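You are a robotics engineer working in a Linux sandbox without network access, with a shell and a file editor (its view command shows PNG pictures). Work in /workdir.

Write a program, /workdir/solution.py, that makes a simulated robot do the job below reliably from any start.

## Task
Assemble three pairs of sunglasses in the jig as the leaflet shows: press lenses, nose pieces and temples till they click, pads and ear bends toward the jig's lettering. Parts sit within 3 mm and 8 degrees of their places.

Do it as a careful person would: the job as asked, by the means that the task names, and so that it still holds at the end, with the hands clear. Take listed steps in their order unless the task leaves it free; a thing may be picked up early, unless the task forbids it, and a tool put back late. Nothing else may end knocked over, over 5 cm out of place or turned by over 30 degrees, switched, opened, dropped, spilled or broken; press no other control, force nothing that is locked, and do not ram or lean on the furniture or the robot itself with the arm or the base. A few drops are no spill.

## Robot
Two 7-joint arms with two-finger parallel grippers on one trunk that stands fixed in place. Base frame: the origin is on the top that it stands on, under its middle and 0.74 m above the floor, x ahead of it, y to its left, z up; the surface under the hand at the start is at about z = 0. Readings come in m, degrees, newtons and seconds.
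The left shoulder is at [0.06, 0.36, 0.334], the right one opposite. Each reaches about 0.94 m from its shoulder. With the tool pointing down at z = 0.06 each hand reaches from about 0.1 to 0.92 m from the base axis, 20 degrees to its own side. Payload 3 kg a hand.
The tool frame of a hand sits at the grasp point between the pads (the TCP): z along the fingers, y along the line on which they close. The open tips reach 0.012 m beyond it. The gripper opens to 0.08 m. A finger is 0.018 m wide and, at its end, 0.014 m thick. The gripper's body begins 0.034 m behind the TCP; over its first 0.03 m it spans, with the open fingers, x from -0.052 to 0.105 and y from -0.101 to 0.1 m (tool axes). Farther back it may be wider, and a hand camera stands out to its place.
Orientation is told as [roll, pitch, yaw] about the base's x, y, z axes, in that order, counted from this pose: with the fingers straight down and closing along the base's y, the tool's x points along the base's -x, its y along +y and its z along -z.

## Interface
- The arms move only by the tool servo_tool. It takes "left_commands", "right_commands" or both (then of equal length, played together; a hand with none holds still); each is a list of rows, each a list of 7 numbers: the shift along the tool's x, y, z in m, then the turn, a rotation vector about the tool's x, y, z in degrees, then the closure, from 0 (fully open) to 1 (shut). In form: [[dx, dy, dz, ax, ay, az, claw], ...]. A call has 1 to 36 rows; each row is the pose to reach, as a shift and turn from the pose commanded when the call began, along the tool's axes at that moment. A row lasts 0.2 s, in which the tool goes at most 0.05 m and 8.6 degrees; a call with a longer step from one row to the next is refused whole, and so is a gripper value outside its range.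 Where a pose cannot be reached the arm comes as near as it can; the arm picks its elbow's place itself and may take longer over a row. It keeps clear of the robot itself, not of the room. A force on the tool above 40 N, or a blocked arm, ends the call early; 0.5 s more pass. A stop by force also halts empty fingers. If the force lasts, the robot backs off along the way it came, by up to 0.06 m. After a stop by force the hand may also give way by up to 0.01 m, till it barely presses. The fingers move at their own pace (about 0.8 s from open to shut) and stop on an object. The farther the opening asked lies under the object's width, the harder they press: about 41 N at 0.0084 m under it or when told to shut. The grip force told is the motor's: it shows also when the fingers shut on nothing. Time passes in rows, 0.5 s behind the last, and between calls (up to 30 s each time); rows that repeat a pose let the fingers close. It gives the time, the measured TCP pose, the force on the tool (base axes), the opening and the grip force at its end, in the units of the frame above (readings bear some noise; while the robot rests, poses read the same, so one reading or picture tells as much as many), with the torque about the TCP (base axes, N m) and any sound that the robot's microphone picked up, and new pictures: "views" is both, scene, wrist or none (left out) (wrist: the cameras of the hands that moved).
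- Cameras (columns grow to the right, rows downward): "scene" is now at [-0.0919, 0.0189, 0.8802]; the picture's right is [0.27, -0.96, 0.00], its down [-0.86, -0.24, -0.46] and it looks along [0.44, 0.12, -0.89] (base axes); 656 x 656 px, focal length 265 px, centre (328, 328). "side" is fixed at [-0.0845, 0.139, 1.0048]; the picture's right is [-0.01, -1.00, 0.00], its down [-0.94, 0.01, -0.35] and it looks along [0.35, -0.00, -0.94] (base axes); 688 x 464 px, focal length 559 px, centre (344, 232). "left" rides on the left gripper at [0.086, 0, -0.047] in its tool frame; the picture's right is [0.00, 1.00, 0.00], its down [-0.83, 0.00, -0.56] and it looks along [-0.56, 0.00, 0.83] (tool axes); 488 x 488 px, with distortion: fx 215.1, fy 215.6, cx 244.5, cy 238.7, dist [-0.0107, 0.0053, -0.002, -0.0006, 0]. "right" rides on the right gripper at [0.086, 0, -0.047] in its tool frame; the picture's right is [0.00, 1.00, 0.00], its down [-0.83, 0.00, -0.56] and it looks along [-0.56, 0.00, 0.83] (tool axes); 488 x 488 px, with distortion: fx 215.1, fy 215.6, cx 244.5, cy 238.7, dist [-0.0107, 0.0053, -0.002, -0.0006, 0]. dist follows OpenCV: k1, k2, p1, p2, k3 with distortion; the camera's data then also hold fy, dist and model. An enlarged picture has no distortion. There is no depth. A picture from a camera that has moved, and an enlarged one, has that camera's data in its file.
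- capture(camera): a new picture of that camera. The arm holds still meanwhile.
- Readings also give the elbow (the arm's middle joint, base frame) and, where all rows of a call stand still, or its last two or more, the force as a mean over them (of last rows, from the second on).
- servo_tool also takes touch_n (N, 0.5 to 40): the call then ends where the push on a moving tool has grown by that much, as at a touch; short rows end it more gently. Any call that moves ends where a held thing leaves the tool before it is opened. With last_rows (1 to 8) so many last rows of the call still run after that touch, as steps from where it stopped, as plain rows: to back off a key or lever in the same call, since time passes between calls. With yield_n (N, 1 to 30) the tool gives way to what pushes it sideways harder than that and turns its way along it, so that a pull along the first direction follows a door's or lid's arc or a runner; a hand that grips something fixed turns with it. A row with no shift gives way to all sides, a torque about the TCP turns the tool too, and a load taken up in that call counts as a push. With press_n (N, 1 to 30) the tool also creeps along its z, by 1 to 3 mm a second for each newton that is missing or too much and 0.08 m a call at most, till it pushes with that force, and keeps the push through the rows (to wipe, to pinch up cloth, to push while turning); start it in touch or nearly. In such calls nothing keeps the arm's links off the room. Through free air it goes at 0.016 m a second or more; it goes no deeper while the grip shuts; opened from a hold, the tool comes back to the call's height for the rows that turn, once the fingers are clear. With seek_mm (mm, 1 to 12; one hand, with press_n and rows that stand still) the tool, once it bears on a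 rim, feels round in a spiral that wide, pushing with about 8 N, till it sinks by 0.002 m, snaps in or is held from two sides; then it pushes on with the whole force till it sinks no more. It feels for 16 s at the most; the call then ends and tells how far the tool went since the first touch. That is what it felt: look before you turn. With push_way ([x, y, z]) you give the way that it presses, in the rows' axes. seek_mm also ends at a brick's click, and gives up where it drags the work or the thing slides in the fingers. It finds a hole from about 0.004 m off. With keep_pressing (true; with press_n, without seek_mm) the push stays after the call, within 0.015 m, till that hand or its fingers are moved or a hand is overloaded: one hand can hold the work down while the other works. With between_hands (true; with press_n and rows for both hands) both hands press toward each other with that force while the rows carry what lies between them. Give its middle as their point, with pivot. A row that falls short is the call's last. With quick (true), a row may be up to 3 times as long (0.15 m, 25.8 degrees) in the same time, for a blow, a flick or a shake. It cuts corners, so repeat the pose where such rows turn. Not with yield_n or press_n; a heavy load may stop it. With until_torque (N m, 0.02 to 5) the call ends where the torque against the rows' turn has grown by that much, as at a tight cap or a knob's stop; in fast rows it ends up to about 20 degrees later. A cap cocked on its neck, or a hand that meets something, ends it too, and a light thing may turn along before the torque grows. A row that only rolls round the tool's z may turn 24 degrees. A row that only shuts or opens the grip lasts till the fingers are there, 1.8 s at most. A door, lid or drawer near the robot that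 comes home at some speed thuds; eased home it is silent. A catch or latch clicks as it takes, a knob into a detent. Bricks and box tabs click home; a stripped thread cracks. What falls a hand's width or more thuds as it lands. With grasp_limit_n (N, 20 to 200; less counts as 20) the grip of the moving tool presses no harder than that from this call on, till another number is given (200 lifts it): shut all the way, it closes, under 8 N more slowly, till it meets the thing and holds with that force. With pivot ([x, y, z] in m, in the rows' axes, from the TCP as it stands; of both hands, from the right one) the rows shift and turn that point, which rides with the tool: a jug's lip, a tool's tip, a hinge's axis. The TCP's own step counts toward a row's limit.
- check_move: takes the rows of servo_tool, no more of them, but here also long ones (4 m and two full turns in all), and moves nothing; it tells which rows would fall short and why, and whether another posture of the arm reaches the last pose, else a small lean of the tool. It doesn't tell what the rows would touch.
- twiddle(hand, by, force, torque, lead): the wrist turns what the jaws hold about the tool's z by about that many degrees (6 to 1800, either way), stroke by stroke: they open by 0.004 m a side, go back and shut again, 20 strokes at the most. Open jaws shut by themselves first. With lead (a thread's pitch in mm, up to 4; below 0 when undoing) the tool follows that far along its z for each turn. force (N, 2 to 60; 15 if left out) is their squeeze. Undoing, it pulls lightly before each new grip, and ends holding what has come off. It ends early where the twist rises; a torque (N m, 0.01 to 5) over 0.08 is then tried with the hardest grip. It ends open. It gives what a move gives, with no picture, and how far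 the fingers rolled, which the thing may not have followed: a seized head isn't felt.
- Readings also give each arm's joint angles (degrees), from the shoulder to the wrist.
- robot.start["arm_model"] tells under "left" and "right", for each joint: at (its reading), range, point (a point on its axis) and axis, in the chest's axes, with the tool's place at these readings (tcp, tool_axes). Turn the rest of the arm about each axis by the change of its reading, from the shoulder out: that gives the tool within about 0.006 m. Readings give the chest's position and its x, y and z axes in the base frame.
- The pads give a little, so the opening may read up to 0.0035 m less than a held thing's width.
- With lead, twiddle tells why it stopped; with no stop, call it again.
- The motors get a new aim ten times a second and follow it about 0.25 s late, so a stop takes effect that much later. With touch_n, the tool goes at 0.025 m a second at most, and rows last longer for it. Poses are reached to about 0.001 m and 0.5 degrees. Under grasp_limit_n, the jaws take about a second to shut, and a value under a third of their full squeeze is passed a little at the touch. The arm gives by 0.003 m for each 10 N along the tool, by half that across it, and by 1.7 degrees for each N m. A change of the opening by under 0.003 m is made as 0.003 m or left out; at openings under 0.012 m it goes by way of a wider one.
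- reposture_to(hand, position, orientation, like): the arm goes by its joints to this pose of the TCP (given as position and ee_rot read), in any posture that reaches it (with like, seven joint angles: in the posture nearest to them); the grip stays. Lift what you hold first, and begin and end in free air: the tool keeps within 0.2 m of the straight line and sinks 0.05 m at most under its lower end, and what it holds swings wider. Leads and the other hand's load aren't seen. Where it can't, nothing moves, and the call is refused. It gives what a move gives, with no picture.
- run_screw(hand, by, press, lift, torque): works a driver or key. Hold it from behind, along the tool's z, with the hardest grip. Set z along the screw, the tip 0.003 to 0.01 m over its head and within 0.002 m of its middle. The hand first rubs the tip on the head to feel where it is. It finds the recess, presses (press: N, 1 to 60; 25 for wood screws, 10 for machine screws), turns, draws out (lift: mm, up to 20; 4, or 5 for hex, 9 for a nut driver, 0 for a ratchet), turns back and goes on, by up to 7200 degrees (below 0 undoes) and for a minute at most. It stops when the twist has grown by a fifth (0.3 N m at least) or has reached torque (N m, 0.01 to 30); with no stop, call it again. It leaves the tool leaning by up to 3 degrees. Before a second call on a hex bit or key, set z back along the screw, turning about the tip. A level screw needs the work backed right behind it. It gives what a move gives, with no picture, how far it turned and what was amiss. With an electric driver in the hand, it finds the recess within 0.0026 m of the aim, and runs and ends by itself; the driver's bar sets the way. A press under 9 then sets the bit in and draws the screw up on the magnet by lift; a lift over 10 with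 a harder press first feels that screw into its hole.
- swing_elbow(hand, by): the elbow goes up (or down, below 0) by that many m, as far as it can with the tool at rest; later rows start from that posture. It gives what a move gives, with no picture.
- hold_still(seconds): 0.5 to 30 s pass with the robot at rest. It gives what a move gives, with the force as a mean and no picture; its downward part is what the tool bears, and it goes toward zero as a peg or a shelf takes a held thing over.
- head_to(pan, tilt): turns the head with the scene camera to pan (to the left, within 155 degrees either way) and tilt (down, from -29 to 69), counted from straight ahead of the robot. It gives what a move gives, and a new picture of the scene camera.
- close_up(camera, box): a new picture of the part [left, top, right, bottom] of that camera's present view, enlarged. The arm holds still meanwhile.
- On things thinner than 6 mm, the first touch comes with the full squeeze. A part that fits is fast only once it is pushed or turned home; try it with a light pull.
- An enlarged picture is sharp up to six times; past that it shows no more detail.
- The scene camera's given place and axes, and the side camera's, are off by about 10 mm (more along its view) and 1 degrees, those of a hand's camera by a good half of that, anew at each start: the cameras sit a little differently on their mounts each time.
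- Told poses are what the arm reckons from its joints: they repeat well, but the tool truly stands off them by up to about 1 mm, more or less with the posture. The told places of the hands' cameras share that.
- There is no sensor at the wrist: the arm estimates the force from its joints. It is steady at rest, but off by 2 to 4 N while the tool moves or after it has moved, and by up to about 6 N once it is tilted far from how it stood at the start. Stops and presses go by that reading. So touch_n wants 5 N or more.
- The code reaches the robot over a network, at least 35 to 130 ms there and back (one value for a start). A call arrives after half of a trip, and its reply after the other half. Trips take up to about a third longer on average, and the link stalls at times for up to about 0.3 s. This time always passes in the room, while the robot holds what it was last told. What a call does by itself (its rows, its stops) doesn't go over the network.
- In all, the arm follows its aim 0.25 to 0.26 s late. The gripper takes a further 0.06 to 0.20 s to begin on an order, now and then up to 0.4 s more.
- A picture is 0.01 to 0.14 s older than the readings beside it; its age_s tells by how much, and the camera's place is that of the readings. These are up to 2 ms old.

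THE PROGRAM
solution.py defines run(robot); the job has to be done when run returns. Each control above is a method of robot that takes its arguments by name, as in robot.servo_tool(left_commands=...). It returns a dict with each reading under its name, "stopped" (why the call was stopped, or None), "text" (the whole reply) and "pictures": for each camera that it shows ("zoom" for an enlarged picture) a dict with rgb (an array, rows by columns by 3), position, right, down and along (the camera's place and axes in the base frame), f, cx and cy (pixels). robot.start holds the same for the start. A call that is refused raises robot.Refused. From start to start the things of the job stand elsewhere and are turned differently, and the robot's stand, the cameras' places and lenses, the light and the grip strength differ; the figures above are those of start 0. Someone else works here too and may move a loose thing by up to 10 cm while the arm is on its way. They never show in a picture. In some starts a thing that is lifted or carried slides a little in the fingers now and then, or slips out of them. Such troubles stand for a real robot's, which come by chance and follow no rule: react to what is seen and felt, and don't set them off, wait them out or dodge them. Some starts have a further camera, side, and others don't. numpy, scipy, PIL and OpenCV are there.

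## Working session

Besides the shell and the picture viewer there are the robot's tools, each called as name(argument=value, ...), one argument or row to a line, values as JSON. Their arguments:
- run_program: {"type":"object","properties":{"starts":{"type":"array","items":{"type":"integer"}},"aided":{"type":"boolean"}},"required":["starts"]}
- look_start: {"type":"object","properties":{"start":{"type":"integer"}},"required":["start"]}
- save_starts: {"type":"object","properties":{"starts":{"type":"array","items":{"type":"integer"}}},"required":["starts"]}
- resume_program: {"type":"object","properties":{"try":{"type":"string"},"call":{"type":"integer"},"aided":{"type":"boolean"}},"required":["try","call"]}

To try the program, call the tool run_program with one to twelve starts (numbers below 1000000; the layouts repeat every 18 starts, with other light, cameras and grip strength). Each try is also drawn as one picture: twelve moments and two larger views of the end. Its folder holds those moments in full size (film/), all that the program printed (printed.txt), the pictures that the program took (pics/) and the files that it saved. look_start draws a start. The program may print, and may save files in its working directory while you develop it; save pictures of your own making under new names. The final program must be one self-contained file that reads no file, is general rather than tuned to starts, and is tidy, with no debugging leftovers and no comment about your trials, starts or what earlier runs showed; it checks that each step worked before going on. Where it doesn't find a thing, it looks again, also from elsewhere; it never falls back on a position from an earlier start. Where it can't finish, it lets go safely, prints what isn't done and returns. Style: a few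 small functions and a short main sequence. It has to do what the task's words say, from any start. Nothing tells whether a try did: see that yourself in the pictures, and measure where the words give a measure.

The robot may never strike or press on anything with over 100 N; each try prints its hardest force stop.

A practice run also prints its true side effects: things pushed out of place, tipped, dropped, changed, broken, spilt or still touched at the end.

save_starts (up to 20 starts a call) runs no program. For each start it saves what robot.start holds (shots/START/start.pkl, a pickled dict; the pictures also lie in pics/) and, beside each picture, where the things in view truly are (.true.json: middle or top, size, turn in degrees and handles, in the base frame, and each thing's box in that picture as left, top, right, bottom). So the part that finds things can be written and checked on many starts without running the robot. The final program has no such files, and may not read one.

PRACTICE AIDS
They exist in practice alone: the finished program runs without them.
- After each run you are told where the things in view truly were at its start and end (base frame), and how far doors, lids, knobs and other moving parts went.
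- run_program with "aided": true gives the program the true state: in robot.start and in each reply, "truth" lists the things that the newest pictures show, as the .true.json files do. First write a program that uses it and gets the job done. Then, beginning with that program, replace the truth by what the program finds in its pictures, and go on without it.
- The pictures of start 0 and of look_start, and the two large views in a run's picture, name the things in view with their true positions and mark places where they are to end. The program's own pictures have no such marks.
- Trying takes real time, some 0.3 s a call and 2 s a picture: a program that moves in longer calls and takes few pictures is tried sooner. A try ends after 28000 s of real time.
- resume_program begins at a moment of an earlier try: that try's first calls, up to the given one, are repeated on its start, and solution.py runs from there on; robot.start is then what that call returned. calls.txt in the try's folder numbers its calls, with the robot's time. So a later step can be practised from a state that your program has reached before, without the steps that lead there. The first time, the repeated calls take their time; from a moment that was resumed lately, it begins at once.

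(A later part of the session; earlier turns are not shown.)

View /workdir/runs/043_start109/film.png

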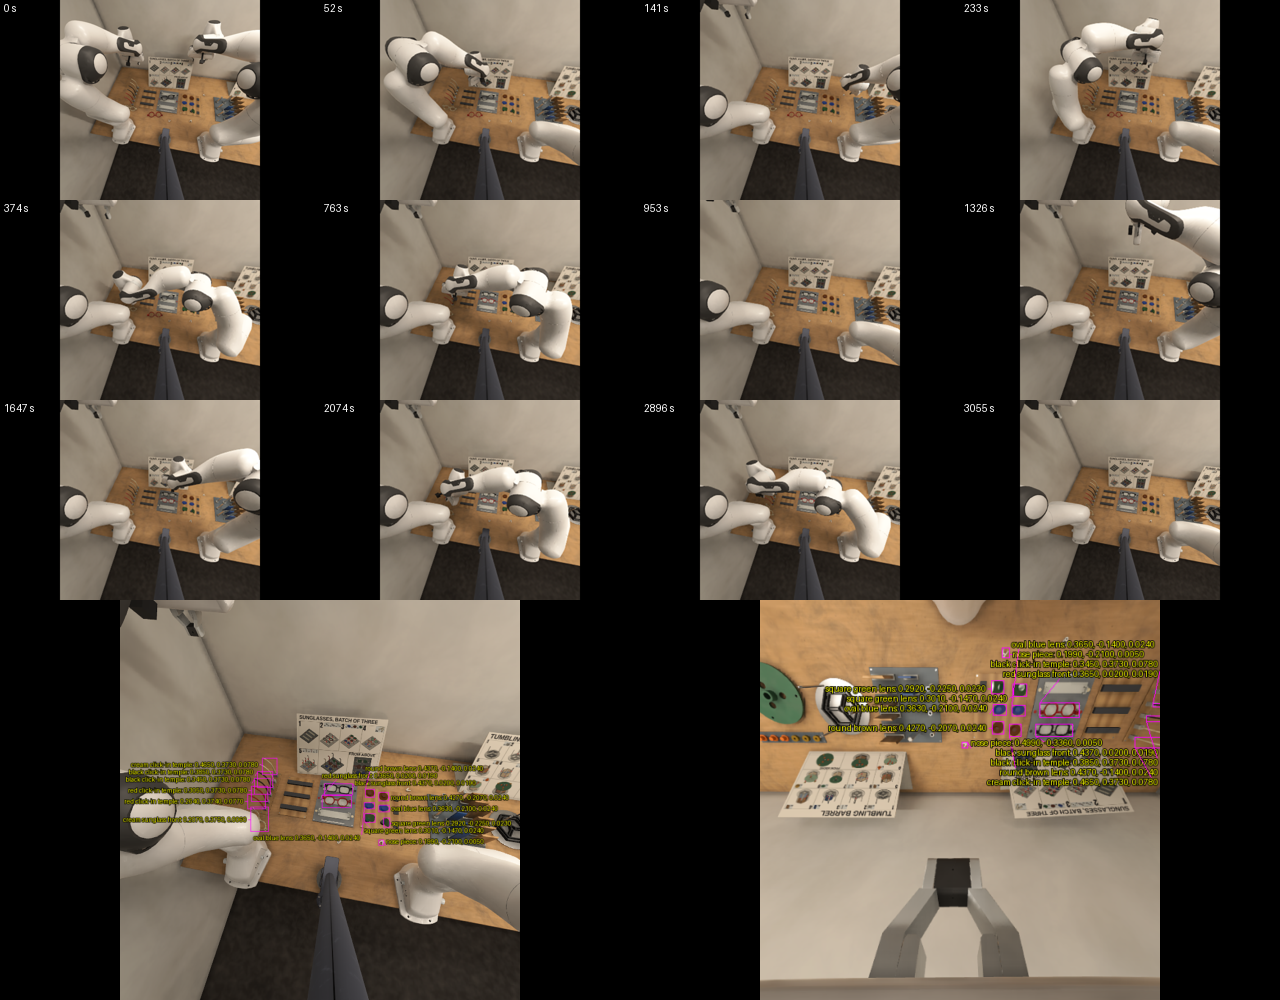

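```bash
cd /workdir; ls; wc -l src/*.py; cat src/80_job.py
```

```text
build.sh
dev
pics
runs
shots
solution.py
src
start0
tmp
   86 src/10_geometry.py
  167 src/20_shapes.py
  245 src/30_vision.py
  190 src/40_parts.py
  234 src/50_arm.py
  168 src/60_plan.py
  234 src/70_cell.py
  593 src/80_job.py
 1917 total
# ---------------------------------------------------------------- taking and placing

Pick = namedtuple('Pick', 'twin grip stop')
Way = namedtuple('Way', 'grip goal stop')
ABOVE, BACK, ALOFT = shift(z=5), shift(z=-60), shift(420, 0, 480)


def approach_with(room, pose, kind, grip, joints_before):
    return room.approach(pose, hand_boxes(grip.width, grip.opening), joints_before, kind.box, pose @ inv(grip.pose))


def spares_palm(kind, grip):
    return clearance(ALOFT @ [grip.pose], hand_boxes(0, 0)[:5], apply(ALOFT, kind.cloud))[0] > 0


def can_pass(grip, second):
    """Tells whether a second hand can come to a gripped part, and the first one leave it, without their touching."""
    pose, steps = inv(grip.pose) @ second.pose, np.linspace(np.eye(4), BACK, 5)
    return all(clearance(ALOFT @ poses, hand_boxes(second.width, second.opening),
                         apply(ALOFT, hand_cloud(round(grip.width), round(grip.opening), step)), 7).min() > 6
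               for poses, step in ((pose[None], 15), (pose @ steps, 5), (inv(steps) @ pose, 5)))


class Move:
    """Plans how to bring a part to one of some poses, with one of some leans. A rough move may let it turn."""

    def __init__(self, cell, part, goals, leans, costs=0, rough=False):
        self.cell, self.part, self.kind, self.goals, self.leans, self.rough = cell, part, part.kind, goals, leans, rough
        self.costs = costs + norm(twist(leans), axis=1)[:, None] / 8
        self.room, self.seconds = cache(lambda arm: cell.room(arm, part)), cache(self.second_grips)

    def ends(self, arm, grip):
        """The goals tipped by each lean of the hand, as low as before, and rough costs of them."""
        tipped = self.goals @ (grip.pose @ self.leans @ inv(grip.pose))[:, None]
        tipped[..., 2, 3] += lowest(self.goals, self.kind.hull) - lowest(tipped, self.kind.hull)
        costs = self.costs + reach_estimate(arm, tipped @ grip.pose) + (np.inf if grip.rough > self.rough else 0)
        return costs.ravel(), tipped.reshape(-1, 4, 4)

    def way(self, arm, grip, joints_before):
        """The cheapest (cost, Way) on which an arm sets the part down."""
        def price(goal):
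            offer = approach_with(self.room(arm), above @ goal @ grip.pose, self.kind, grip, joints_before)
            return offer and (offer[0], Way(grip, goal, offer[1]))

        above = shift(z=2 * (self.part is arm.held)) @ ABOVE
        costs, goals = self.ends(arm, grip)
        return cheapest([(costs[k], [goals[k]]) for k in np.argsort(costs)[:40]], price, 2)

    def may_pass(self):
        return self.part.pose[2, 2] < .5 and self.kind is not NOSE and not self.rough

    def second_grips(self, arm):
        """The (cost, Way) pairs that an arm has if the part is passed to it, the cheapest first."""
        offers = [self.way(arm, grip, arm.parked) for grip in self.kind.grips if spares_palm(self.kind, grip)]
        return sorted([(6 + cost + way.grip.cost, way) for cost, way in filter(None, offers)], key=first)

    def onward(self, arm, grip, joints_before):
        """The cheapest (cost, Way) from a grip. A part that is not upright may go by the other hand."""
        offer = self.way(arm, grip, joints_before)
        if not offer and self.may_pass():
            offer = next((offer for offer in self.seconds(self.cell.other(arm)) if can_pass(grip, offer[1].grip)), None)
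        return offer

    def pick(self):
        """The best way to take the part for this move, or None. One that is tucked under a front is rather slid out."""
        def hope(arm, grip):
            passes = self.seconds(self.cell.other(arm))[:1] if self.may_pass() else []
            return min([self.ends(arm, grip)[0].min(), *map(first, passes)])

        def price(arm, twin, grip):
            start = approach_with(self.room(arm), part.pose @ twin @ grip.pose, kind, grip, arm.joints)
            end = start and spares_palm(kind, grip) and self.onward(arm, grip, start[1].joints)
            return end and (start[0] + end[0] - hope(arm, grip), Pick(twin, grip, start[1]))

        part, kind = self.part, self.kind
        if self.cell.tucks(part) and part.tries % 4:
            return None
        rough = part.rough_grips() if self.rough or self.may_pass() else []
        choices, options = [*product(kind.twins, kind.grips), *product([np.eye(4)], rough)], []
        for arm, (twin, grip) in product(self.cell.arms, choices):
            cost = grip.cost + self.cell.switch_cost(arm) + reach_estimate(arm, part.pose @ twin @ grip.pose)
            if cost < np.inf:
                options.append((cost + hope(arm, grip), (arm, twin, grip)))
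        best = cheapest(options, price, 6)


def spot(cell, arm, part, spread, blockers):
    """The pose of a part as it is seen from just before it, or None.

    In the hand's shadow its edges have to do. The clearer it shows, the farther off it may have been found."""
    kind, grain = part.kind, max(part.kind.grain, .35)
    picture = arm.snap(part.middle(), kind.shape.radius + 15, [*cell.blockers(part), *blockers])
    poses = [fit(kind.shape, part.pose, [picture], np.r_[wide * spread[0], wide * spread[1], spread[2:]], grain)
             for wide in (1, 3, 3)]
    marks = [max(merit(kind, pose, [picture]), support(kind.shape, pose, picture, grain) / 3.5) for pose in poses]
    best = np.argmax(np.multiply(marks, (1.4, 1, 1)))
    clarity, distance = marks[best] / kind.sure, norm(apply(poses[best], kind.shape.middle) - part.middle())
    return poses[best] if clarity > .5 and distance < 2.4 * (1 + clarity) * spread[0] else None


def close_on(arm, part, grip, goal):
    """Shuts the fingers on a part, near the tool pose of a grip. Tells whether they hold it."""
    arm.jaws(0, grasp_limit_n=part.kind.force)
    if -max(2.5, grip.width / (3 if grip.rough else 4.5)) < arm.width - grip.width < 2.5:
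        x, _, z = place(inv(goal) @ arm.pose)
        arm.held, arm.grip = part, grip._replace(pose=grip.pose @ shift(x, 0, z), width=arm.width)
        part.was_held = True
    return bool(arm.held)


def take(cell, part, pick):
    """Grips a part and lifts it. A lens lies lower if it is upside down."""
    arm, grip = pick.stop.arm, pick.grip
    cell.go(pick.stop)
    arm.jaws(grip.opening)
    if (pose := spot(cell, arm, part, (1, 1, .5, .5, .5, 1.5, 0), [])) is None:
        arm.failures.append(pick.stop.pose)
        raise Gone(part, 'is no longer where it was')
    goal, deeper = pose @ pick.twin @ grip.pose, 1.2 * part.may_be_flipped()
    if arm.lower(shift(z=-deeper) @ goal) > part.kind.slack + deeper or not close_on(arm, part, grip, goal):
        arm.failures.append(goal)
        arm.release(grip.opening)
    arm.rise(pick.stop.hover[2, 3])
    if not arm.held:
        raise Mishap(f'the fingers missed a {part.kind.name}')
    part.presses = 0


def let_go(arm, stop):
    """Opens the fingers and rises. A part that clings to a pad is taken down again and peeled off."""
    low, cloud = arm.pose, arm.held.cloud() if arm.held else None
    for _ in range(4):
        arm.release(arm.grip.opening)
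        arm.rise(stop.hover[2, 3])
        if cloud is None or clearance(arm.pose[None], hand_boxes(0, 0), cloud)[0] < 1:
            return
        arm.jaws(0)
        if arm.width < 1.5:
            return
        arm.lower(low)
        arm.release(arm.width + 6)
        arm.play(low @ shift(z=2) @ turns('z', (8, 15, 8, 0, -8, -15, -8, 0)))


def seeming_shift(shape, pose, picture):
    """How far off a thing seems in a picture, as a motion in the base frame. It is nothing where it is unclear."""
    grain = .55 if shape is JIG else .3
    seen = fit(shape, pose, [picture], (1.2, 1.2, .5, .15, .15, .3, 0), grain)
    return seen @ inv(pose) if support(shape, seen, picture, grain) > .3 else np.eye(4)


def measure_hold(arm, others=()):
    """Finds how the held part lies in the fingers. With pictures from the side, it also looks for a long slide."""
    part, kind = arm.held, arm.held.kind
    pictures = [arm.snap(part.middle(), kind.shape.radius + 8), *others]
    guesses = [(part.pose, (1, .5, .5, .4, 1.5, 1, 0))]
    guesses += [(shift(z=-slide) @ part.pose, (3, .5, 3, 1.5, 8, 2, 0)) for slide in range(0, 41 if others else 1, 8)]
    poses = [fit(kind.shape, pose, pictures, spread, kind.grain / 1.5, inv(pose) @ arm.pose)
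             for pose, spread in guesses]
    unmoved, *marks = [merit(kind, pose, pictures) for pose in poses]
    part.pose = poses[np.argmax([1.15 * unmoved + .03, *marks])]
    arm.grip = arm.grip._replace(pose=inv(part.pose) @ arm.pose)


def line_up(cell, goal):
    """Measures the held part, and the jig or a lens's front, from above a goal. Returns the goal as found.

    A temple is also seen from the side."""
    arm, part, others = cell.arm, cell.arm.held, []
    fronts = [(front.kind.shape, front.pose) for front in cell.seated_fronts()
              if part.kind in LENS.values() and norm(place(front.pose - goal)) < 40]
    picture = arm.snap(place(goal), 115, [*cell.blockers(), (part.kind.shape, part.pose)])
    error = seeming_shift(*[*fronts, (JIG, cell.jig)][0], picture)
    if part.stands():
        with suppress(Mishap):
            others.append(cell.glance(place(part.pose), 115, arm.pose[:3, 1]))
            others[0].camera = error @ inv(seeming_shift(JIG, cell.jig, others[0])) @ others[0].camera
    if not arm.grip.rough:
        measure_hold(arm, others)
    return error @ goal


def check_side(cell):
    """Holds a lens edge-on before the parked hand's camera, where its bow tells which way up it is."""
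    arm, other, lens = cell.arm, cell.other(cell.arm), cell.arm.held
    shown = frame(place(other.pose @ other.camera)) @ turn('yz', 29, -45 * np.sign(other.base[1])) @ shift(400)
    poses = [pose for pose in shown @ yaws(90) @ arm.grip.pose if abs(pose[:3, 1] @ shown[:3, 0]) < .5]
    offer = cheapest([(reach_estimate(arm, pose), (pose, pose, arm.joints)) for pose in poses], cell.room(arm).posture)
    if not offer:
        raise Mishap(f'a {lens.kind.name} cannot be shown to the camera')
    cell.go(offer[1])
    bows = []
    for tilt in turns('y', range(-9, 10, 3)):
        arm.glide(shown @ tilt @ inv(shown) @ offer[1].pose)
        picture = other.snap(lens.middle(), 40, [arm.outline()])
        pose = fit(lens.kind.shape, lens.pose, [picture], (1.5, 1.5, 1.5, 2, 2, 1, 0), .25)
        bows.append(bow(picture, frame(place(pose), shown[:3, :3]), .75 * arm.width / 2))
    lens.may_have_tumbled = False
    arm.grip = arm.grip._replace(pose=lens.kind.flips[int(min(bows)[1] < 0)] @ arm.grip.pose)
    lens.pose = arm.pose @ inv(arm.grip.pose)


def meeting(cell, second):
    """Stops high above the table at which the idle hand comes to a second grip on the held part."""
    arms, grips = (cell.arm, cell.other(cell.arm)), np.array([cell.arm.grip.pose, second.pose])
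    rooms = [cell.room(arm, cell.arm.held) for arm in arms]
    across = Rotation.align_vectors([(0, -arms[0].base[1], 0)], [grips[0, :3, 2] - grips[1, :3, 2]])[0].as_matrix()
    grips = frame(axes=across) @ shift(*-place(grips).mean(0)) @ grips

    def price(poses):
        offers = [room.posture(pose, pose @ BACK, room.arm.joints) for room, pose in zip(rooms, poses)]
        return all(offers) and (sum(map(first, offers)), [stop for _, stop in offers])

    options = [ALOFT @ roll @ grips for roll in turns('y', range(0, 360, 20))]
    if offer := cheapest([(2 * poses[:, 2, 2].sum(), [poses]) for poses in options], price, 18):
        return offer[1]
    raise Mishap('the hands cannot meet')


def hand_over(cell, second):
    """Passes the held part to the other hand."""
    part, (giving, taking) = cell.arm.held, meeting(cell, second)
    giver, taker = giving.arm, taking.arm
    cell.go(giving)
    giver.glide(giving.pose)
    measure_hold(giver)
    try:
        taker.jaws(second.opening)
        travel(taking, cell.room(taker))
        pose = spot(cell, taker, part, (2, 2, 2, 1, 1, 1, 0), [giver.outline()])
        if pose is None or np.abs(twist(inv(taking.pose) @ pose @ second.pose)).max() > 10:
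            raise Mishap(f'a {part.kind.name} has turned in the fingers')
        goal = pose @ second.pose
        if taker.glide(goal, 3, touch_n=8)['stopped'] or not close_on(taker, part, second, goal):
            raise Mishap(f'a {part.kind.name} could not be passed on')
        cell.arm, giver.held = taker, None
    finally:
        idle = cell.other(cell.arm)
        idle.release(giver.grip.opening if idle is giver else second.opening)
        idle.glide(idle.aim @ BACK, 4)
        cell.park(idle)


def set_on(cell, way, gap):
    """Lowers the held part until it touches within a gap above its goal. Returns the stop that served."""
    arm, kind, (_, goal, stop) = cell.arm, cell.arm.held.kind, way
    cell.go(stop)
    for _ in range(3):
        pose = line_up(cell, goal) @ arm.grip.pose
        if np.abs(twist(inv(stop.pose) @ ABOVE @ pose)).max() > 8:
            if not (offer := approach_with(cell.room(arm), ABOVE @ pose, kind, arm.grip, arm.joints)):
                break
            cell.go(stop := offer[1])
            continue
        try:
            if arm.lower(shift(z=-2) @ pose) < gap + 2 or arm.snapped:
                return stop
        except Gone as gone:
            if gone.part.pose[2, 3] - goal[2, 3] < gap and not gone.part.stands():
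                return stop
            raise
        arm.rise(stop.hover[2, 3])
    arm.failures.append(stop.pose)
    raise Mishap(f'a {kind.name} does not go down')


def deliver(move, gap):
    """Brings the held part to a goal of a move, in this hand or the other. Returns the stop at which it touches."""
    cell = move.cell
    offer = move.onward(cell.arm, cell.arm.grip, cell.arm.joints)
    if not offer:
        raise Mishap(f'a {move.kind.name} cannot be set down as it is held')
    if offer[1].stop.arm is not cell.arm:
        hand_over(cell, offer[1].grip)
    cell.arm.snapped = False
    return set_on(cell, offer[1], gap)


def ground_plan(cell, part, height):
    """The places of all that reaches above a height round a part, to be searched."""
    points = np.vstack([cell.room(arm, part).points for arm in cell.arms])
    return KDTree(points[(points[:, 2] > height) & (points[:, 2] < 200), :2])


def site_costs(cell, part, middles):
    """How awkward some places would be for a part. Chance varies the retries.

    It is bad to be hard to reach, beyond the leaflet's foot, hemmed in, far off, or where it is now."""
    costs = (1, .5) @ np.sort([reach_estimate(arm, frame(middles) @ DOWN) for arm in cell.arms], 0)
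    costs += np.maximum(0, apply(inv(cell.jig @ cell.leaflet), middles)[:, 0] + 20) / 30
    for height, wanted, weight in ((0, 60, 1.5), (10, 55, 4), (40, 150, 6)):
        costs += weight * np.maximum(0, 1 - ground_plan(cell, part, height).query(middles[:, :2])[0] / wanted)
    distances = norm(middles - part.middle(), axis=1)
    return costs + distances / 500 + 3 * (distances < 80) + rng.random(len(costs)) * max(0, part.tries - 1)


def move_aside(cell, part):
    """A move to a free place on the table, as upright as can be, with no more lean than lets the part settle."""
    kind, low, chosen = part.kind, ground_plan(cell, part, 0), []
    leans = np.array([0, *np.outer((10, 20, 30, 40, 55), (-1, 1)).flat])
    grid = product(range(-245, 240, 40), range(-380, 500, 40), yaws(45))
    spots = cell.jig @ [shift(x, y) @ yaw for x, y, yaw in grid]
    for rest in kind.rests:
        lying = rest @ shift(*-kind.shape.middle)
        x, y, z = apply(lying, kind.cloud).T
        steadiness = max(0, np.degrees(np.arctan(min(np.ptp(x), np.ptp(y)) / 2 / (z.mean() - z.min()))) - 5)
        goals = spots @ shift(z=-z.min()) @ lying
        goals = goals[low.query(apply(goals, kind.cloud[::15])[..., :2], distance_upper_bound=30)[0].min(1) > 28]
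        costs = site_costs(cell, part, apply(goals, kind.shape.middle)[:, 0]) + angle(rest[:3, 2], UP) / 6
        chosen += [(goals[k], np.where(abs(leans) > steadiness, np.inf, costs[k])) for k in np.argsort(costs)[:48]]
    goals, costs = map(np.array, zip(*chosen))
    return Move(cell, part, goals, turns('y', leans), costs.T, True)


def set_aside(cell, part):
    """Moves a part to a free place from where it is easy to take."""
    move = move_aside(cell, part)
    if not (pick := move.pick()):
        return nudge(cell, part)
    take(cell, part, pick)
    let_go(cell.arm, deliver(move, 8))


def fingertips(cell, point, tilts):
    """Yields (cost, arm, pose) for the ways to bring shut fingertips down on a point."""
    leaning = np.array([turn('y', tilt) @ DOWN @ shift(5.5 * np.sign(tilt), 0, -12) for tilt in tilts])
    poses = frame(point, level(cell.arm.aim @ DOWN, 0)[:3, :3]) @ np.vstack(np.array(yaws(30))[:, None] @ leaning)
    for arm in cell.arms:
        costs = angle(-poses[:, :3, 2], UP) / 8 + norm(twist(inv(arm.pose) @ poses)[:, 3:], axis=1) / 100
        costs += cell.switch_cost(arm) + reach_estimate(arm, poses)
        yield from ((cost, arm, pose) for cost, pose in zip(costs, poses) if cost < np.inf)


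def touch(cell, part, spot):
    """Brings the shut fingertips down on a part at a spot. Returns their stop, and how much too high they touch."""
    room = cache(lambda arm: cell.room(arm, part))
    ways = fingertips(cell, spot + UP * part.kind.cloud[:, 2].max(), range(-30, 31, 15))
    offer = cheapest([(cost, (arm, ABOVE @ pose)) for cost, arm, pose in ways],
                     lambda arm, pose: room(arm).approach(pose, hand_boxes(0, 0), arm.joints))
    if not offer:
        raise Mishap(f'a {part.kind.name} cannot be pressed where it lies')
    stop = offer[1]
    stop.arm.jaws(0)
    cell.go(stop)
    stop.arm.snapped = False
    return stop, stop.arm.lower(shift(z=-7) @ stop.pose) - 2


def press_home(cell, part, goal):
    """Presses on a part that lies at its goal. Tells whether it clicked."""
    stop, gap = touch(cell, part, place(goal))
    part.presses += gap < 3.7
    if gap > 3.7 or not stop.arm.press():
        stop.arm.failures.append(stop.pose)
    stop.arm.rise(stop.hover[2, 3])
    return stop.arm.snapped


def coax(cell, part, goal):
    """Leads a lens that lies askew on its rim to its goal, under a light push. Tells whether it clicked on the way."""
    pose = min(part.pose @ part.kind.twins, key=lambda pose: norm(twist(inv(goal) @ pose)))
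    stop, _ = touch(cell, part, place(pose) - 2 * UP)
    stop.arm.glide(shift(z=-2) @ stop.arm.aim, 1)
    stop.arm.glide(level(goal, 0) @ inv(level(pose, 0)) @ stop.arm.aim, .7)
    stop.arm.rise(stop.hover[2, 3])
    return stop.arm.snapped


def strokes(cell, part):
    """Yields (cost, start, way, dip) for fingertips that shove a part where it is free to go, or drag its top."""
    cloud, others = part.cloud(), [(other.kind.shape, other.pose) for other in cell.parts if other is not part]
    heights, low = relief([(STATION, cell.jig), *cell.blockers(part), *others]), cloud[:, 2].min()
    ways = np.vstack([oval(0, 0, 0, length, length, count=18) for length in (20, 40, 65)])
    for way, cost in zip(ways, site_costs(cell, part, part.middle() + ways) + 4 * (norm(ways, axis=1) < 30)):
        gaps = heights(cloud + np.linspace(0, way, 25)[:, None]).min(1)
        if gaps[0] - gaps.min() > max(1, part.tries / 2 - 1):
            continue
        for height in np.linspace(low + 1, cloud[:, 2].max() - 2.5, 4):
            rear = min(cloud[cloud[:, 2] > height + 1.5], key=way.dot)
            aside = abs(np.cross(unit(way), rear - part.middle())[2])
            start = np.r_[rear[:2], height] - 17 * unit(way) + rng.uniform(-7, 7) * np.cross(UP, unit(way))
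            yield cost + aside / 10 + (height - low) / 15, start, way + 5 * unit(way), 0
        for lead in (0, part.kind.shape.radius):
            top = cloud[np.argmin(norm(cloud - part.middle() - lead * unit(way), axis=1) / 4 - cloud[:, 2])]
            yield cost + 6 + lead / 50, np.r_[top[:2], cloud[norm(cloud - top, axis=1) < 20, 2].max() + 1], way, 4


def nudge(cell, part):
    """Shoves or drags a part that cannot be gripped where it lies."""
    room, hand = cache(cell.room), hand_boxes(0, 0)
    others = room(cell.arm, part).points
    others = others[norm(others - part.middle(), axis=1) < 300]

    def price(arm, pose, way, dip):
        poses = frame(np.linspace(0, way, 8)) @ shift(z=-dip / 2) @ pose
        if clearance(poses, hand[5:], others, 1).min() > .5 and clearance(poses, hand[:5], others, 1).min() > .5:
            offer = room(arm).approach(pose, hand, arm.joints)
            return offer and room(arm, part).approach(poses[-1], hand, arm.joints) and (offer[0], (offer[1], way, dip))

    offer = cheapest([(cost + more, (arm, pose, *stroke)) for cost, start, *stroke in strokes(cell, part)
                      for more, arm, pose in fingertips(cell, start, range(-45, 46, 15))], price)
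    if not offer:
        raise Mishap(f'a {part.kind.name} cannot be moved from where it lies')
    (arm, pose, hover, _), way, dip = offer[1]
    arm.jaws(0)
    cell.go(offer[1][0])
    arm.failures.append(pose)
    if arm.lower(shift(z=-dip) @ pose) < 2 + dip:
        arm.glide(frame(way) @ shift(z=-dip / 4) @ arm.aim, 3, touch_n=10)
        part.pose = frame(.85 * place(arm.pose - pose) * (1, 1, 0)) @ part.pose
    arm.rise(hover[2, 3])


# ---------------------------------------------------------------- the job

def seat_pose(cell, seat):
    return cell.jig @ shift(*seat.place)


def loose(cell, kind=None):
    return [part for part in cell.parts if kind in (part.kind, None) and not part.seat]


def in_the_way(cell, part, goal, margin=5):
    """The loose parts that lie on a part, or within a margin of where it is to go. A front would wall small ones in."""
    here, there = KDTree(part.cloud()[:, :2]), KDTree(apply(goal, part.kind.cloud)[:, :2])

    def hinders(other):
        points = other.cloud()
        gaps, nearest = here.query(points[:, :2])
        covers = (gaps < 1.5).any() and np.median((points[:, 2] - part.cloud()[nearest, 2])[gaps < 1.5]) > 0
        walled = part.kind in FRONT.values() and other.kind not in FRONT.values()
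        return there.query(points[:, :2])[0].min() < margin + 15 * walled or covers and not part.stands()

    return [other for other in loose(cell) if other is not part and not other.stands() and hinders(other)]


def misfit(part, goal):
    """How far any point of a part is from where it would be at a pose."""
    return min(norm(apply(part.pose @ twin, part.kind.cloud) - apply(goal, part.kind.cloud), axis=1).max()
               for twin in part.kind.twins)


def lies_at(part, goal):
    """Tells whether a part lies on its seat. Nothing but its placing sets which way a nose piece points."""
    return misfit(part, goal) < 3.5 and (part.kind is not NOSE or abs(twist(inv(goal) @ part.pose)[5]) < 4.5)


def lies_askew(part, goal):
    return part.kind in LENS.values() and 1.5 < misfit(part, goal) < 12


def measure(cell, part):
    if not part.stands() and not cell.inspect(part):
        raise Gone(part, 'is no longer where it was')


def make_fast(cell, part, seat, clicked=False):
    """Checks a front in its nest, or presses another part until it clicks.

    A nose piece that will not may be upside down. A lens that gives no further may have clicked unheard."""
    goal, is_lens = seat_pose(cell, seat), part.kind in LENS.values()
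    if not (clicked or is_lens and press_home(cell, part, goal)):
        measure(cell, part)
        if not lies_at(part, goal):
            raise Mishap(f'a {part.kind.name} does not lie on its seat')
        if is_lens and part.presses > 6:
            print(f'Not sure: a {part.kind.name} lies on its seat and gives no further, but no click was heard.')
        elif part.kind not in FRONT.values() and not any(press_home(cell, part, goal) for _ in range(2)):
            part.pose = part.pose @ NOSE.flips[part.kind is NOSE]
            raise Mishap(f'a {part.kind.name} did not click')
    part.pose, part.seat = goal, seat


def insert(cell, part, seat, move, pick):
    """Carries a part to its seat and makes it fast."""
    take(cell, part, pick)
    if part.may_be_flipped():
        check_side(cell)
    stop, arm = deliver(move, part.kind.gap), cell.arm
    if part.stands() and not arm.press():
        arm.rise(stop.hover[2, 3])
        raise Mishap(f'a {part.kind.name} did not click')
    let_go(arm, stop)
    if arm.snapped and part.kind not in FRONT.values():
        part.pose, part.seat = seat_pose(cell, seat), seat
    else:
        make_fast(cell, part, seat)


def work_on(cell, seat):
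    """Fills a seat, or does what has to be done before it can be filled."""
    if all(part.is_doubtful() for part in loose(cell, seat.kind)):
        cell.search()
    if not loose(cell, seat.kind):
        raise Mishap(f'a {seat.kind.name} was not found')
    goal = seat_pose(cell, seat)
    part = min(loose(cell, seat.kind),
               key=lambda part: (misfit(part, goal) > 10, part.tries // 2, len(in_the_way(cell, part, goal))))
    part.tries += 1
    hindrances = in_the_way(cell, part, goal)
    if not hindrances:
        measure(cell, part)
        if part.tries % 3 and part.tries > 3 * part.may_be_flipped() and lies_askew(part, goal):
            return make_fast(cell, part, seat, coax(cell, part, goal))
        if part.tries % 2 and lies_at(part, goal):
            return make_fast(cell, part, seat)
        move = Move(cell, part, goal[None], turns('x', part.kind.leans))
        if pick := move.pick():
            return insert(cell, part, seat, move, pick)
        hindrances = (in_the_way(cell, part, part.pose, 15), in_the_way(cell, part, goal, 30), [])[part.tries % 3]
    if hindrances:
        part = min(hindrances, key=lambda other: other.tries)
        part.tries += 1
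        measure(cell, part)
    set_aside(cell, part)


def free_hand(cell, at_once):
    """Lays the held part in a free place, or as a last resort straight down."""
    arm = cell.arm
    if at_once:
        stop = Stop(arm, arm.pose, arm.pose, arm.joints)
        arm.lower(shift(z=-arm.held.cloud()[:, 2].min()) @ arm.pose)
    else:
        stop = deliver(move_aside(cell, arm.held), 8)
    let_go(arm, stop)


def recover(cell, mishap):
    """Frees the hand after a mishap, and looks for a part that has gone."""
    for attempt in range(8):
        try:
            cell.arm.rise(cell.arm.pose[2, 3] + 20)
            if cell.arm.held:
                free_hand(cell, attempt > 2)
            break
        except Mishap as further:
            mishap = further
    if isinstance(mishap, Gone):
        cell.parts.remove(mishap.part)
        with suppress(Mishap):
            cell.search(mishap.part.middle())


def check_fronts(cell):
    """A front whose edges do not show in its nest counts as loose again."""
    for front in cell.seated_fronts():
        kind, pictures = front.kind, cell.views(front)
        pose = fit(kind.shape, front.pose, pictures, (1, 1, 1, .5, .5, .5, 0), kind.grain)
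        if max(support(kind.shape, pose, picture, kind.grain) for picture in pictures) < .25:
            front.seat = None


def open_steps(cell):
    """The seats that are still to be filled, by the leaflet's steps."""
    filled = [part.seat for part in cell.parts]
    return list(filter(None, ([seat for seat in seats if seat not in filled] for seats in STEPS)))


def assemble(cell):
    """Fills the seats step by step, in each step those first that nothing is in the way of."""
    tries = Counter()

    def trouble(seat):
        goal = seat_pose(cell, seat)
        return tries[seat] // 3 + min([len(in_the_way(cell, part, goal)) for part in loose(cell, seat.kind)], default=9)

    while open_steps(cell):
        seat = min(open_steps(cell)[0], key=trouble)
        tries[seat] += 1 if loose(cell, seat.kind) else 10
        if tries[seat] > 42:
            raise Mishap(f'gave up on a {seat.kind.name}')
        try:
            work_on(cell, seat) if tries[seat] % 6 else check_fronts(cell)
        except Mishap as mishap:
            print(f'Trying again: {mishap}.')
            recover(cell, mishap)


def run(robot):
    cell = Cell(robot)
    try:
        cell.prepare()
        assemble(cell)
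        check_fronts(cell)
    except Mishap as mishap:
        print(f'Stopped: {mishap}.')
    undone = [f'{seat.kind.name} of the {seat.colour} pair' for seats in open_steps(cell) for seat in seats]
    print('Not done: ' + ', '.join(undone) if undone else 'All parts are on their seats.')
    with suppress(Mishap):
        cell.park(cell.arm)
```

```bash
cd /workdir; cat src/70_cell.py
```

```text
# ---------------------------------------------------------------- looking about

POLE = Shape(solid(lathe(-20, 0, [(75, 0), (75, 900)]))).cloud(15)
SPOTS = [(x, y, 14) for y in range(-375, 376, 150) for x in (-200, -50, 100)]
SPOTS += [(250, y, 14) for y in (375, 225, -225, -375)] + [(x, 510, 14) for x in (-200, -50, 100, 250)]
SPOTS += [(-330, y, 14) for y in range(-375, 511, 150)]


class Cell:
    """The two arms, and what is known of the things before them. One arm works while the other is parked."""

    def __init__(self, robot):
        self.arms = [Arm(robot, name) for name in ('left', 'right')]
        self.arm, self.jig, self.leaflet, self.heights = None, None, None, None
        self.fixtures, self.parts = np.zeros((0, 3)), []

    def room(self, arm, passed=None):
        """The room that an arm has, once the other one has made way if it can."""
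        clouds, other = [part.cloud() for part in self.parts if part not in (passed, arm.held)], self.other(arm)
        body = other.body(other.parked if other is self.arm and other.held in (None, passed) else other.joints)
        return Room(arm, np.vstack([self.fixtures, POLE, *clouds, self.overhangs(), arm.foot, body]))

    def other(self, arm):
        return self.arms[arm is self.arms[0]]

    def seated_fronts(self):
        return [part for part in self.parts if part.seat and part.kind in FRONT.values()]

    def overhangs(self):
        """Points just outside the lower edges of the seated fronts, which overhang their nests and tip at a touch."""
        edges = [apply(front.pose, front.kind.cloud * (1.07, 1, 1)) for front in self.seated_fronts()]
        return np.vstack([np.zeros((0, 3)), *[points[points[:, 2] < 14] for points in edges]])

    def tucks(self, part):
        """Tells whether a part may reach under a seated front."""
        points = part.cloud()
        return points[:, 2].min() < 12 and (KDTree(self.overhangs()).query(points[points[:, 2] < 15.5])[0] < 4).any()

    def blockers(self, passed=None):
        """The tall things that may hide something, as (shape, pose) pairs."""
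        temples = [(part.kind.shape, part.pose) for part in self.parts
                   if part.stands() and part not in (passed, self.arm.held)]
        return [(LEAFLET, self.jig @ self.leaflet), (HOLDERS, self.jig), *temples]

    def park(self, arm):
        travel(Stop(arm, arm.parking, arm.parking, arm.parked), self.room(arm))

    def go(self, stop):
        if self.arm and stop.arm is not self.arm:
            self.park(self.arm)
        self.arm = stop.arm
        travel(stop, self.room(stop.arm))

    def switch_cost(self, arm):
        return 0 if arm is self.arm else 1.5

    def viewpoint(self, point, radius, distance, slant=0, heading=None, unlike=(), arms=None, turning=150):
        """A stop from which a camera sees a ball: at about a slant and a heading, and unlike some pictures."""
        options, room = [], cache(self.room)
        for arm, yaw, pitch, aside in product(arms or self.arms, yaws(45), (-15, 0, 17, 34), (0, -17, -34)):
            attitude = yaw @ turn('y', pitch) @ DOWN
            camera = attitude @ arm.camera @ arm.mount
            sight = (camera @ turn('x', -aside))[:3, 2]
            pose = frame(point - distance * sight - place(camera)) @ attitude
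            if abs(aside) + np.degrees(np.arctan(radius / distance)) < 47:
                cost = sum(8 * np.exp(-(angle(sight, point - place(other.camera)) / 25) ** 2) for other in unlike)
                cost += abs(angle(-sight, UP) - slant) / 20 + norm(twist(inv(arm.pose) @ pose)[3:]) / turning
                cost += 0 if heading is None else angle(sight * (1, 1, 0), heading) / 30 - 4 * sight[2]
                options.append((cost + reach_estimate(arm, pose) + self.switch_cost(arm), (arm, pose)))

        def price(arm, pose):
            return room(arm).around_hand(pose[None], 30)[0] > 25 and room(arm).posture(pose, pose, arm.joints)

        if offer := cheapest(options, price):
            return offer[1]
        if distance < 450:
            return self.viewpoint(point, radius, 1.25 * distance, slant, heading, unlike, arms, turning)
        raise Mishap('no camera can be brought to a place')

    def look(self, point, radius, distance, passed=None, **wishes):
        """Brings a camera to a ball and takes a picture of it. A view that cannot be reached gives way to another."""
        try:
            self.go(self.viewpoint(point, radius, distance, **wishes))
        except Mishap:
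            self.go(self.viewpoint(point, radius, distance, **wishes))
        return self.arm.snap(point, radius, self.blockers(passed))

    def glance(self, point, radius, line):
        """A picture of a ball along a level line, taken by the idle arm while the working one stays."""
        arm = self.other(self.arm)
        heading = line * np.sign(line[:2] @ (point[:2] - arm.base))
        try:
            travel(self.viewpoint(point, radius, 340, 50, heading, arms=[arm]), self.room(arm))
            return arm.snap(point, radius, [*self.blockers(), self.arm.outline()])
        finally:
            self.park(arm)

    def set_jig(self, pose):
        self.jig, self.heights = pose, relief([(STATION, pose)])
        leaflet = apply(self.leaflet, LEAFLET.cloud(6))
        cloud = np.vstack([STATION.cloud(3), HOLDERS.cloud(3), SURROUNDINGS.cloud(15), leaflet])
        self.fixtures = apply(pose, cloud[cloud[:, 2] > 1])

    def find_station(self):
        """Finds the jig with its trays, and the leaflet behind it, in views from high up."""
        pictures, found = [], []
        for y in (100, -100, 300, -300):
            point = np.array([430, y, 10])
            self.go(self.viewpoint(point, 500, 550))
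            pictures.append(self.arm.snap())
            for pose in matches(STATION, (0, 9), yaws(4), pictures[-1], point, 350, 4)[:3]:
                pose = fit(STATION, pose, pictures[-1:], (6, 6, 6, 1, 1, 2, 6), 2)
                found.append((support(STATION, pose, pictures[-1], 2), pose))
            mark, pose = max(found, key=first)
            if mark > .45 and y < 0:
                break
        if mark < .3:
            raise Mishap('the jig was not found')
        sheets = [fit(SHEET, pose @ shift(x, y), pictures, (8, 15, .1, .1, .1, 3, 0), 2, np.eye(4))
                  for x, y in product((145, 170), range(-140, 141, 35))]
        sheet = max(sheets, key=lambda sheet: sum(support(SHEET, sheet, picture, 2) for picture in pictures))
        self.leaflet = level(inv(pose) @ sheet, 0)
        self.set_jig(level(pose, 0))
        self.parts = [Part(TEMPLE['cream'], self.jig @ slot, 0) for slot in RACK]

    def calibrate(self, arm):
        """Finds how a hand's camera truly sits, from views of the jig and of the fingers."""
        pictures, views, greys = [], [], []
        while len(views) < 6 and len(pictures) < 9:
            pictures.append(self.look(place(self.jig), 175, 290, slant=30, unlike=pictures, arms=[arm]))
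            pose = fit(JIG, self.jig, pictures[-1:], (8, 8, 8, 1, 1, 1, 4), .8)
            pose = polish(JIG, pose, pictures[-1:], (10, 10, 10, 3, 3, 3, 0), .55)
            if support(JIG, pose, pictures[-1], .55) > .5:
                views.append((pictures[-1].camera, pose))
                greys.append(np.median(skin_colours(NESTS, pose, pictures[-1]), 0))
        if len(views) < 4:
            raise Mishap(f'the {arm.name} camera does not show the jig')
        mount, _ = solve_mount(self.jig, views, [])
        arm.jaws(30)
        picture, fingers = arm.snap(place(arm.pose), 30), Shape(*finger_solids(30))
        picture.camera, picture.blockers = inv(arm.pose) @ picture.camera, []
        pose = fit(fingers, picture.camera @ inv(picture.camera @ mount), [picture], (1, 1, 1, 1, 1, 1, 0), .2)
        pose = polish(fingers, pose, [picture], (5, 5, 5, 2, 2, 2, 0), .15)
        arm.mount, jig = solve_mount(self.jig, views, [(picture.camera, pose)])
        arm.grey = np.median(greys, 0)
        arm.jaws(80)
        self.set_jig(jig)

    def read_rack(self):
        """Tells which temples stand in the rack."""
        middle, pictures = apply(self.jig, HOLDERS.middle + (0, 10, 60))[0], []
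        for _ in range(2):
            pictures.append(self.look(middle, 150, 320, slant=45, unlike=pictures))
            pictures[-1].blockers = pictures[-1].blockers[:3]
        self.parts = [part for part in self.parts if part.seat or not part.stands()]
        for slot in RACK:
            pose = fit(TEMPLE['cream'].shape, self.jig @ slot, pictures, (.4, .4, .3, .7, .7, .7, 0), .6, np.eye(4))
            choices = [Part(kind, pose, merit(kind, pose, pictures)) for kind in TEMPLE.values()]
            part = max(choices, key=lambda choice: choice.merit)
            if part.merit > part.kind.sure / 2:
                self.parts.append(part)

    def is_known(self, found, passed=None, within=10):
        return any(part.kind is found.kind and part is not passed and norm(part.middle() - found.middle()) < within
                   for part in self.parts)

    def buries(self, part):
        """Tells whether a part would stick in the jig, a tray or the leaflet."""
        x, y, z = apply(inv(self.jig @ self.leaflet), part.cloud()).T
        depth = -np.quantile(relief([(STATION, self.jig)], 0)(part.cloud()), .1)
        return depth > 4.5 or np.mean((abs(y) < 215) & (x > .58 * z)) > .3

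    def views(self, part):
        """Pictures of a lying part from two sides. A lens that stands on its edge is seen by its faces."""
        radius, normal, pictures = part.kind.shape.radius, part.pose[:3, 2], []
        on_edge = part.kind in LENS.values() and abs(normal[2]) < .4
        for turning, side in ((150, 1), (40, -1)):
            pictures.append(self.look(part.middle(), radius + 22, radius + 170, part, slant=15, unlike=pictures,
                                      heading=side * normal if on_edge else None, turning=turning))
        return pictures

    def inspect(self, part):
        """Measures a lying part. Tells whether it was there. One that is known already need not show as well."""
        kind, middle, pictures = part.kind, part.middle(), self.views(part)
        needed = kind.sure * (.7 if part in self.parts else 1)
        if kind in LENS.values() and norm(middle - place(self.jig)) < 150:
            pictures += [silhouette(picture, kind.tint) for picture in pictures]
        found = sightings(kind, pictures, middle, 20, 1, [part.pose])
        found = [new for new in found if new.merit > needed and not self.is_known(new, part) and not self.buries(new)]
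        if found:
            gap = self.heights(found[0].cloud()).min()
            part.pose, part.merit = shift(z=-max(gap, -1.5) * (gap < 2.5)) @ found[0].pose, found[0].merit
        return bool(found)

    def missing(self):
        known = [part.kind for part in self.parts if not part.is_doubtful()]
        return [kind for kind in KINDS if known.count(kind) < kind.count]

    def scan(self, spot):
        """Looks for the missing parts round a spot, and more closely at those that are unclear or tilted."""
        picture = self.look(spot, 165, 380)
        for kind in self.missing():
            doubted = []
            for part in sightings(kind, [picture], spot, 80, kind.count):
                fresh = all(norm(part.middle() - middle) > 15 for middle in doubted) and not self.is_known(part)
                if fresh and part.merit > .6 * kind.sure and kind in self.missing():
                    doubted.append(part.middle())
                    plain = part.merit > 1.6 * kind.sure and abs(part.pose[2, 2]) > .95 and not self.buries(part)
                    if plain and not self.is_known(part, within=40) or self.inspect(part):
                        self.parts.append(part)

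    def search(self, near=None, stray=45):
        """Looks over the table, from near a point on, until all parts are known."""
        if set(self.missing()) & set(TEMPLE.values()):
            self.read_rack()
        spots = apply(self.jig @ shift(*rng.uniform(-stray, stray, 2)), SPOTS)
        for spot in spots if near is None else spots[np.argsort(norm(spots - near, axis=1))]:
            if self.missing() and spot[0] > 0:
                with suppress(Mishap):
                    self.scan(spot)

    def prepare(self):
        for arm in self.arms:
            arm.rise(450)
        for arm in self.arms:
            self.park(arm)
        self.find_station()
        for arm in sorted(self.arms, key=self.switch_cost):
            self.calibrate(arm)
        self.search(stray=0)
        for part in self.parts:
            part.may_have_tumbled = False
```

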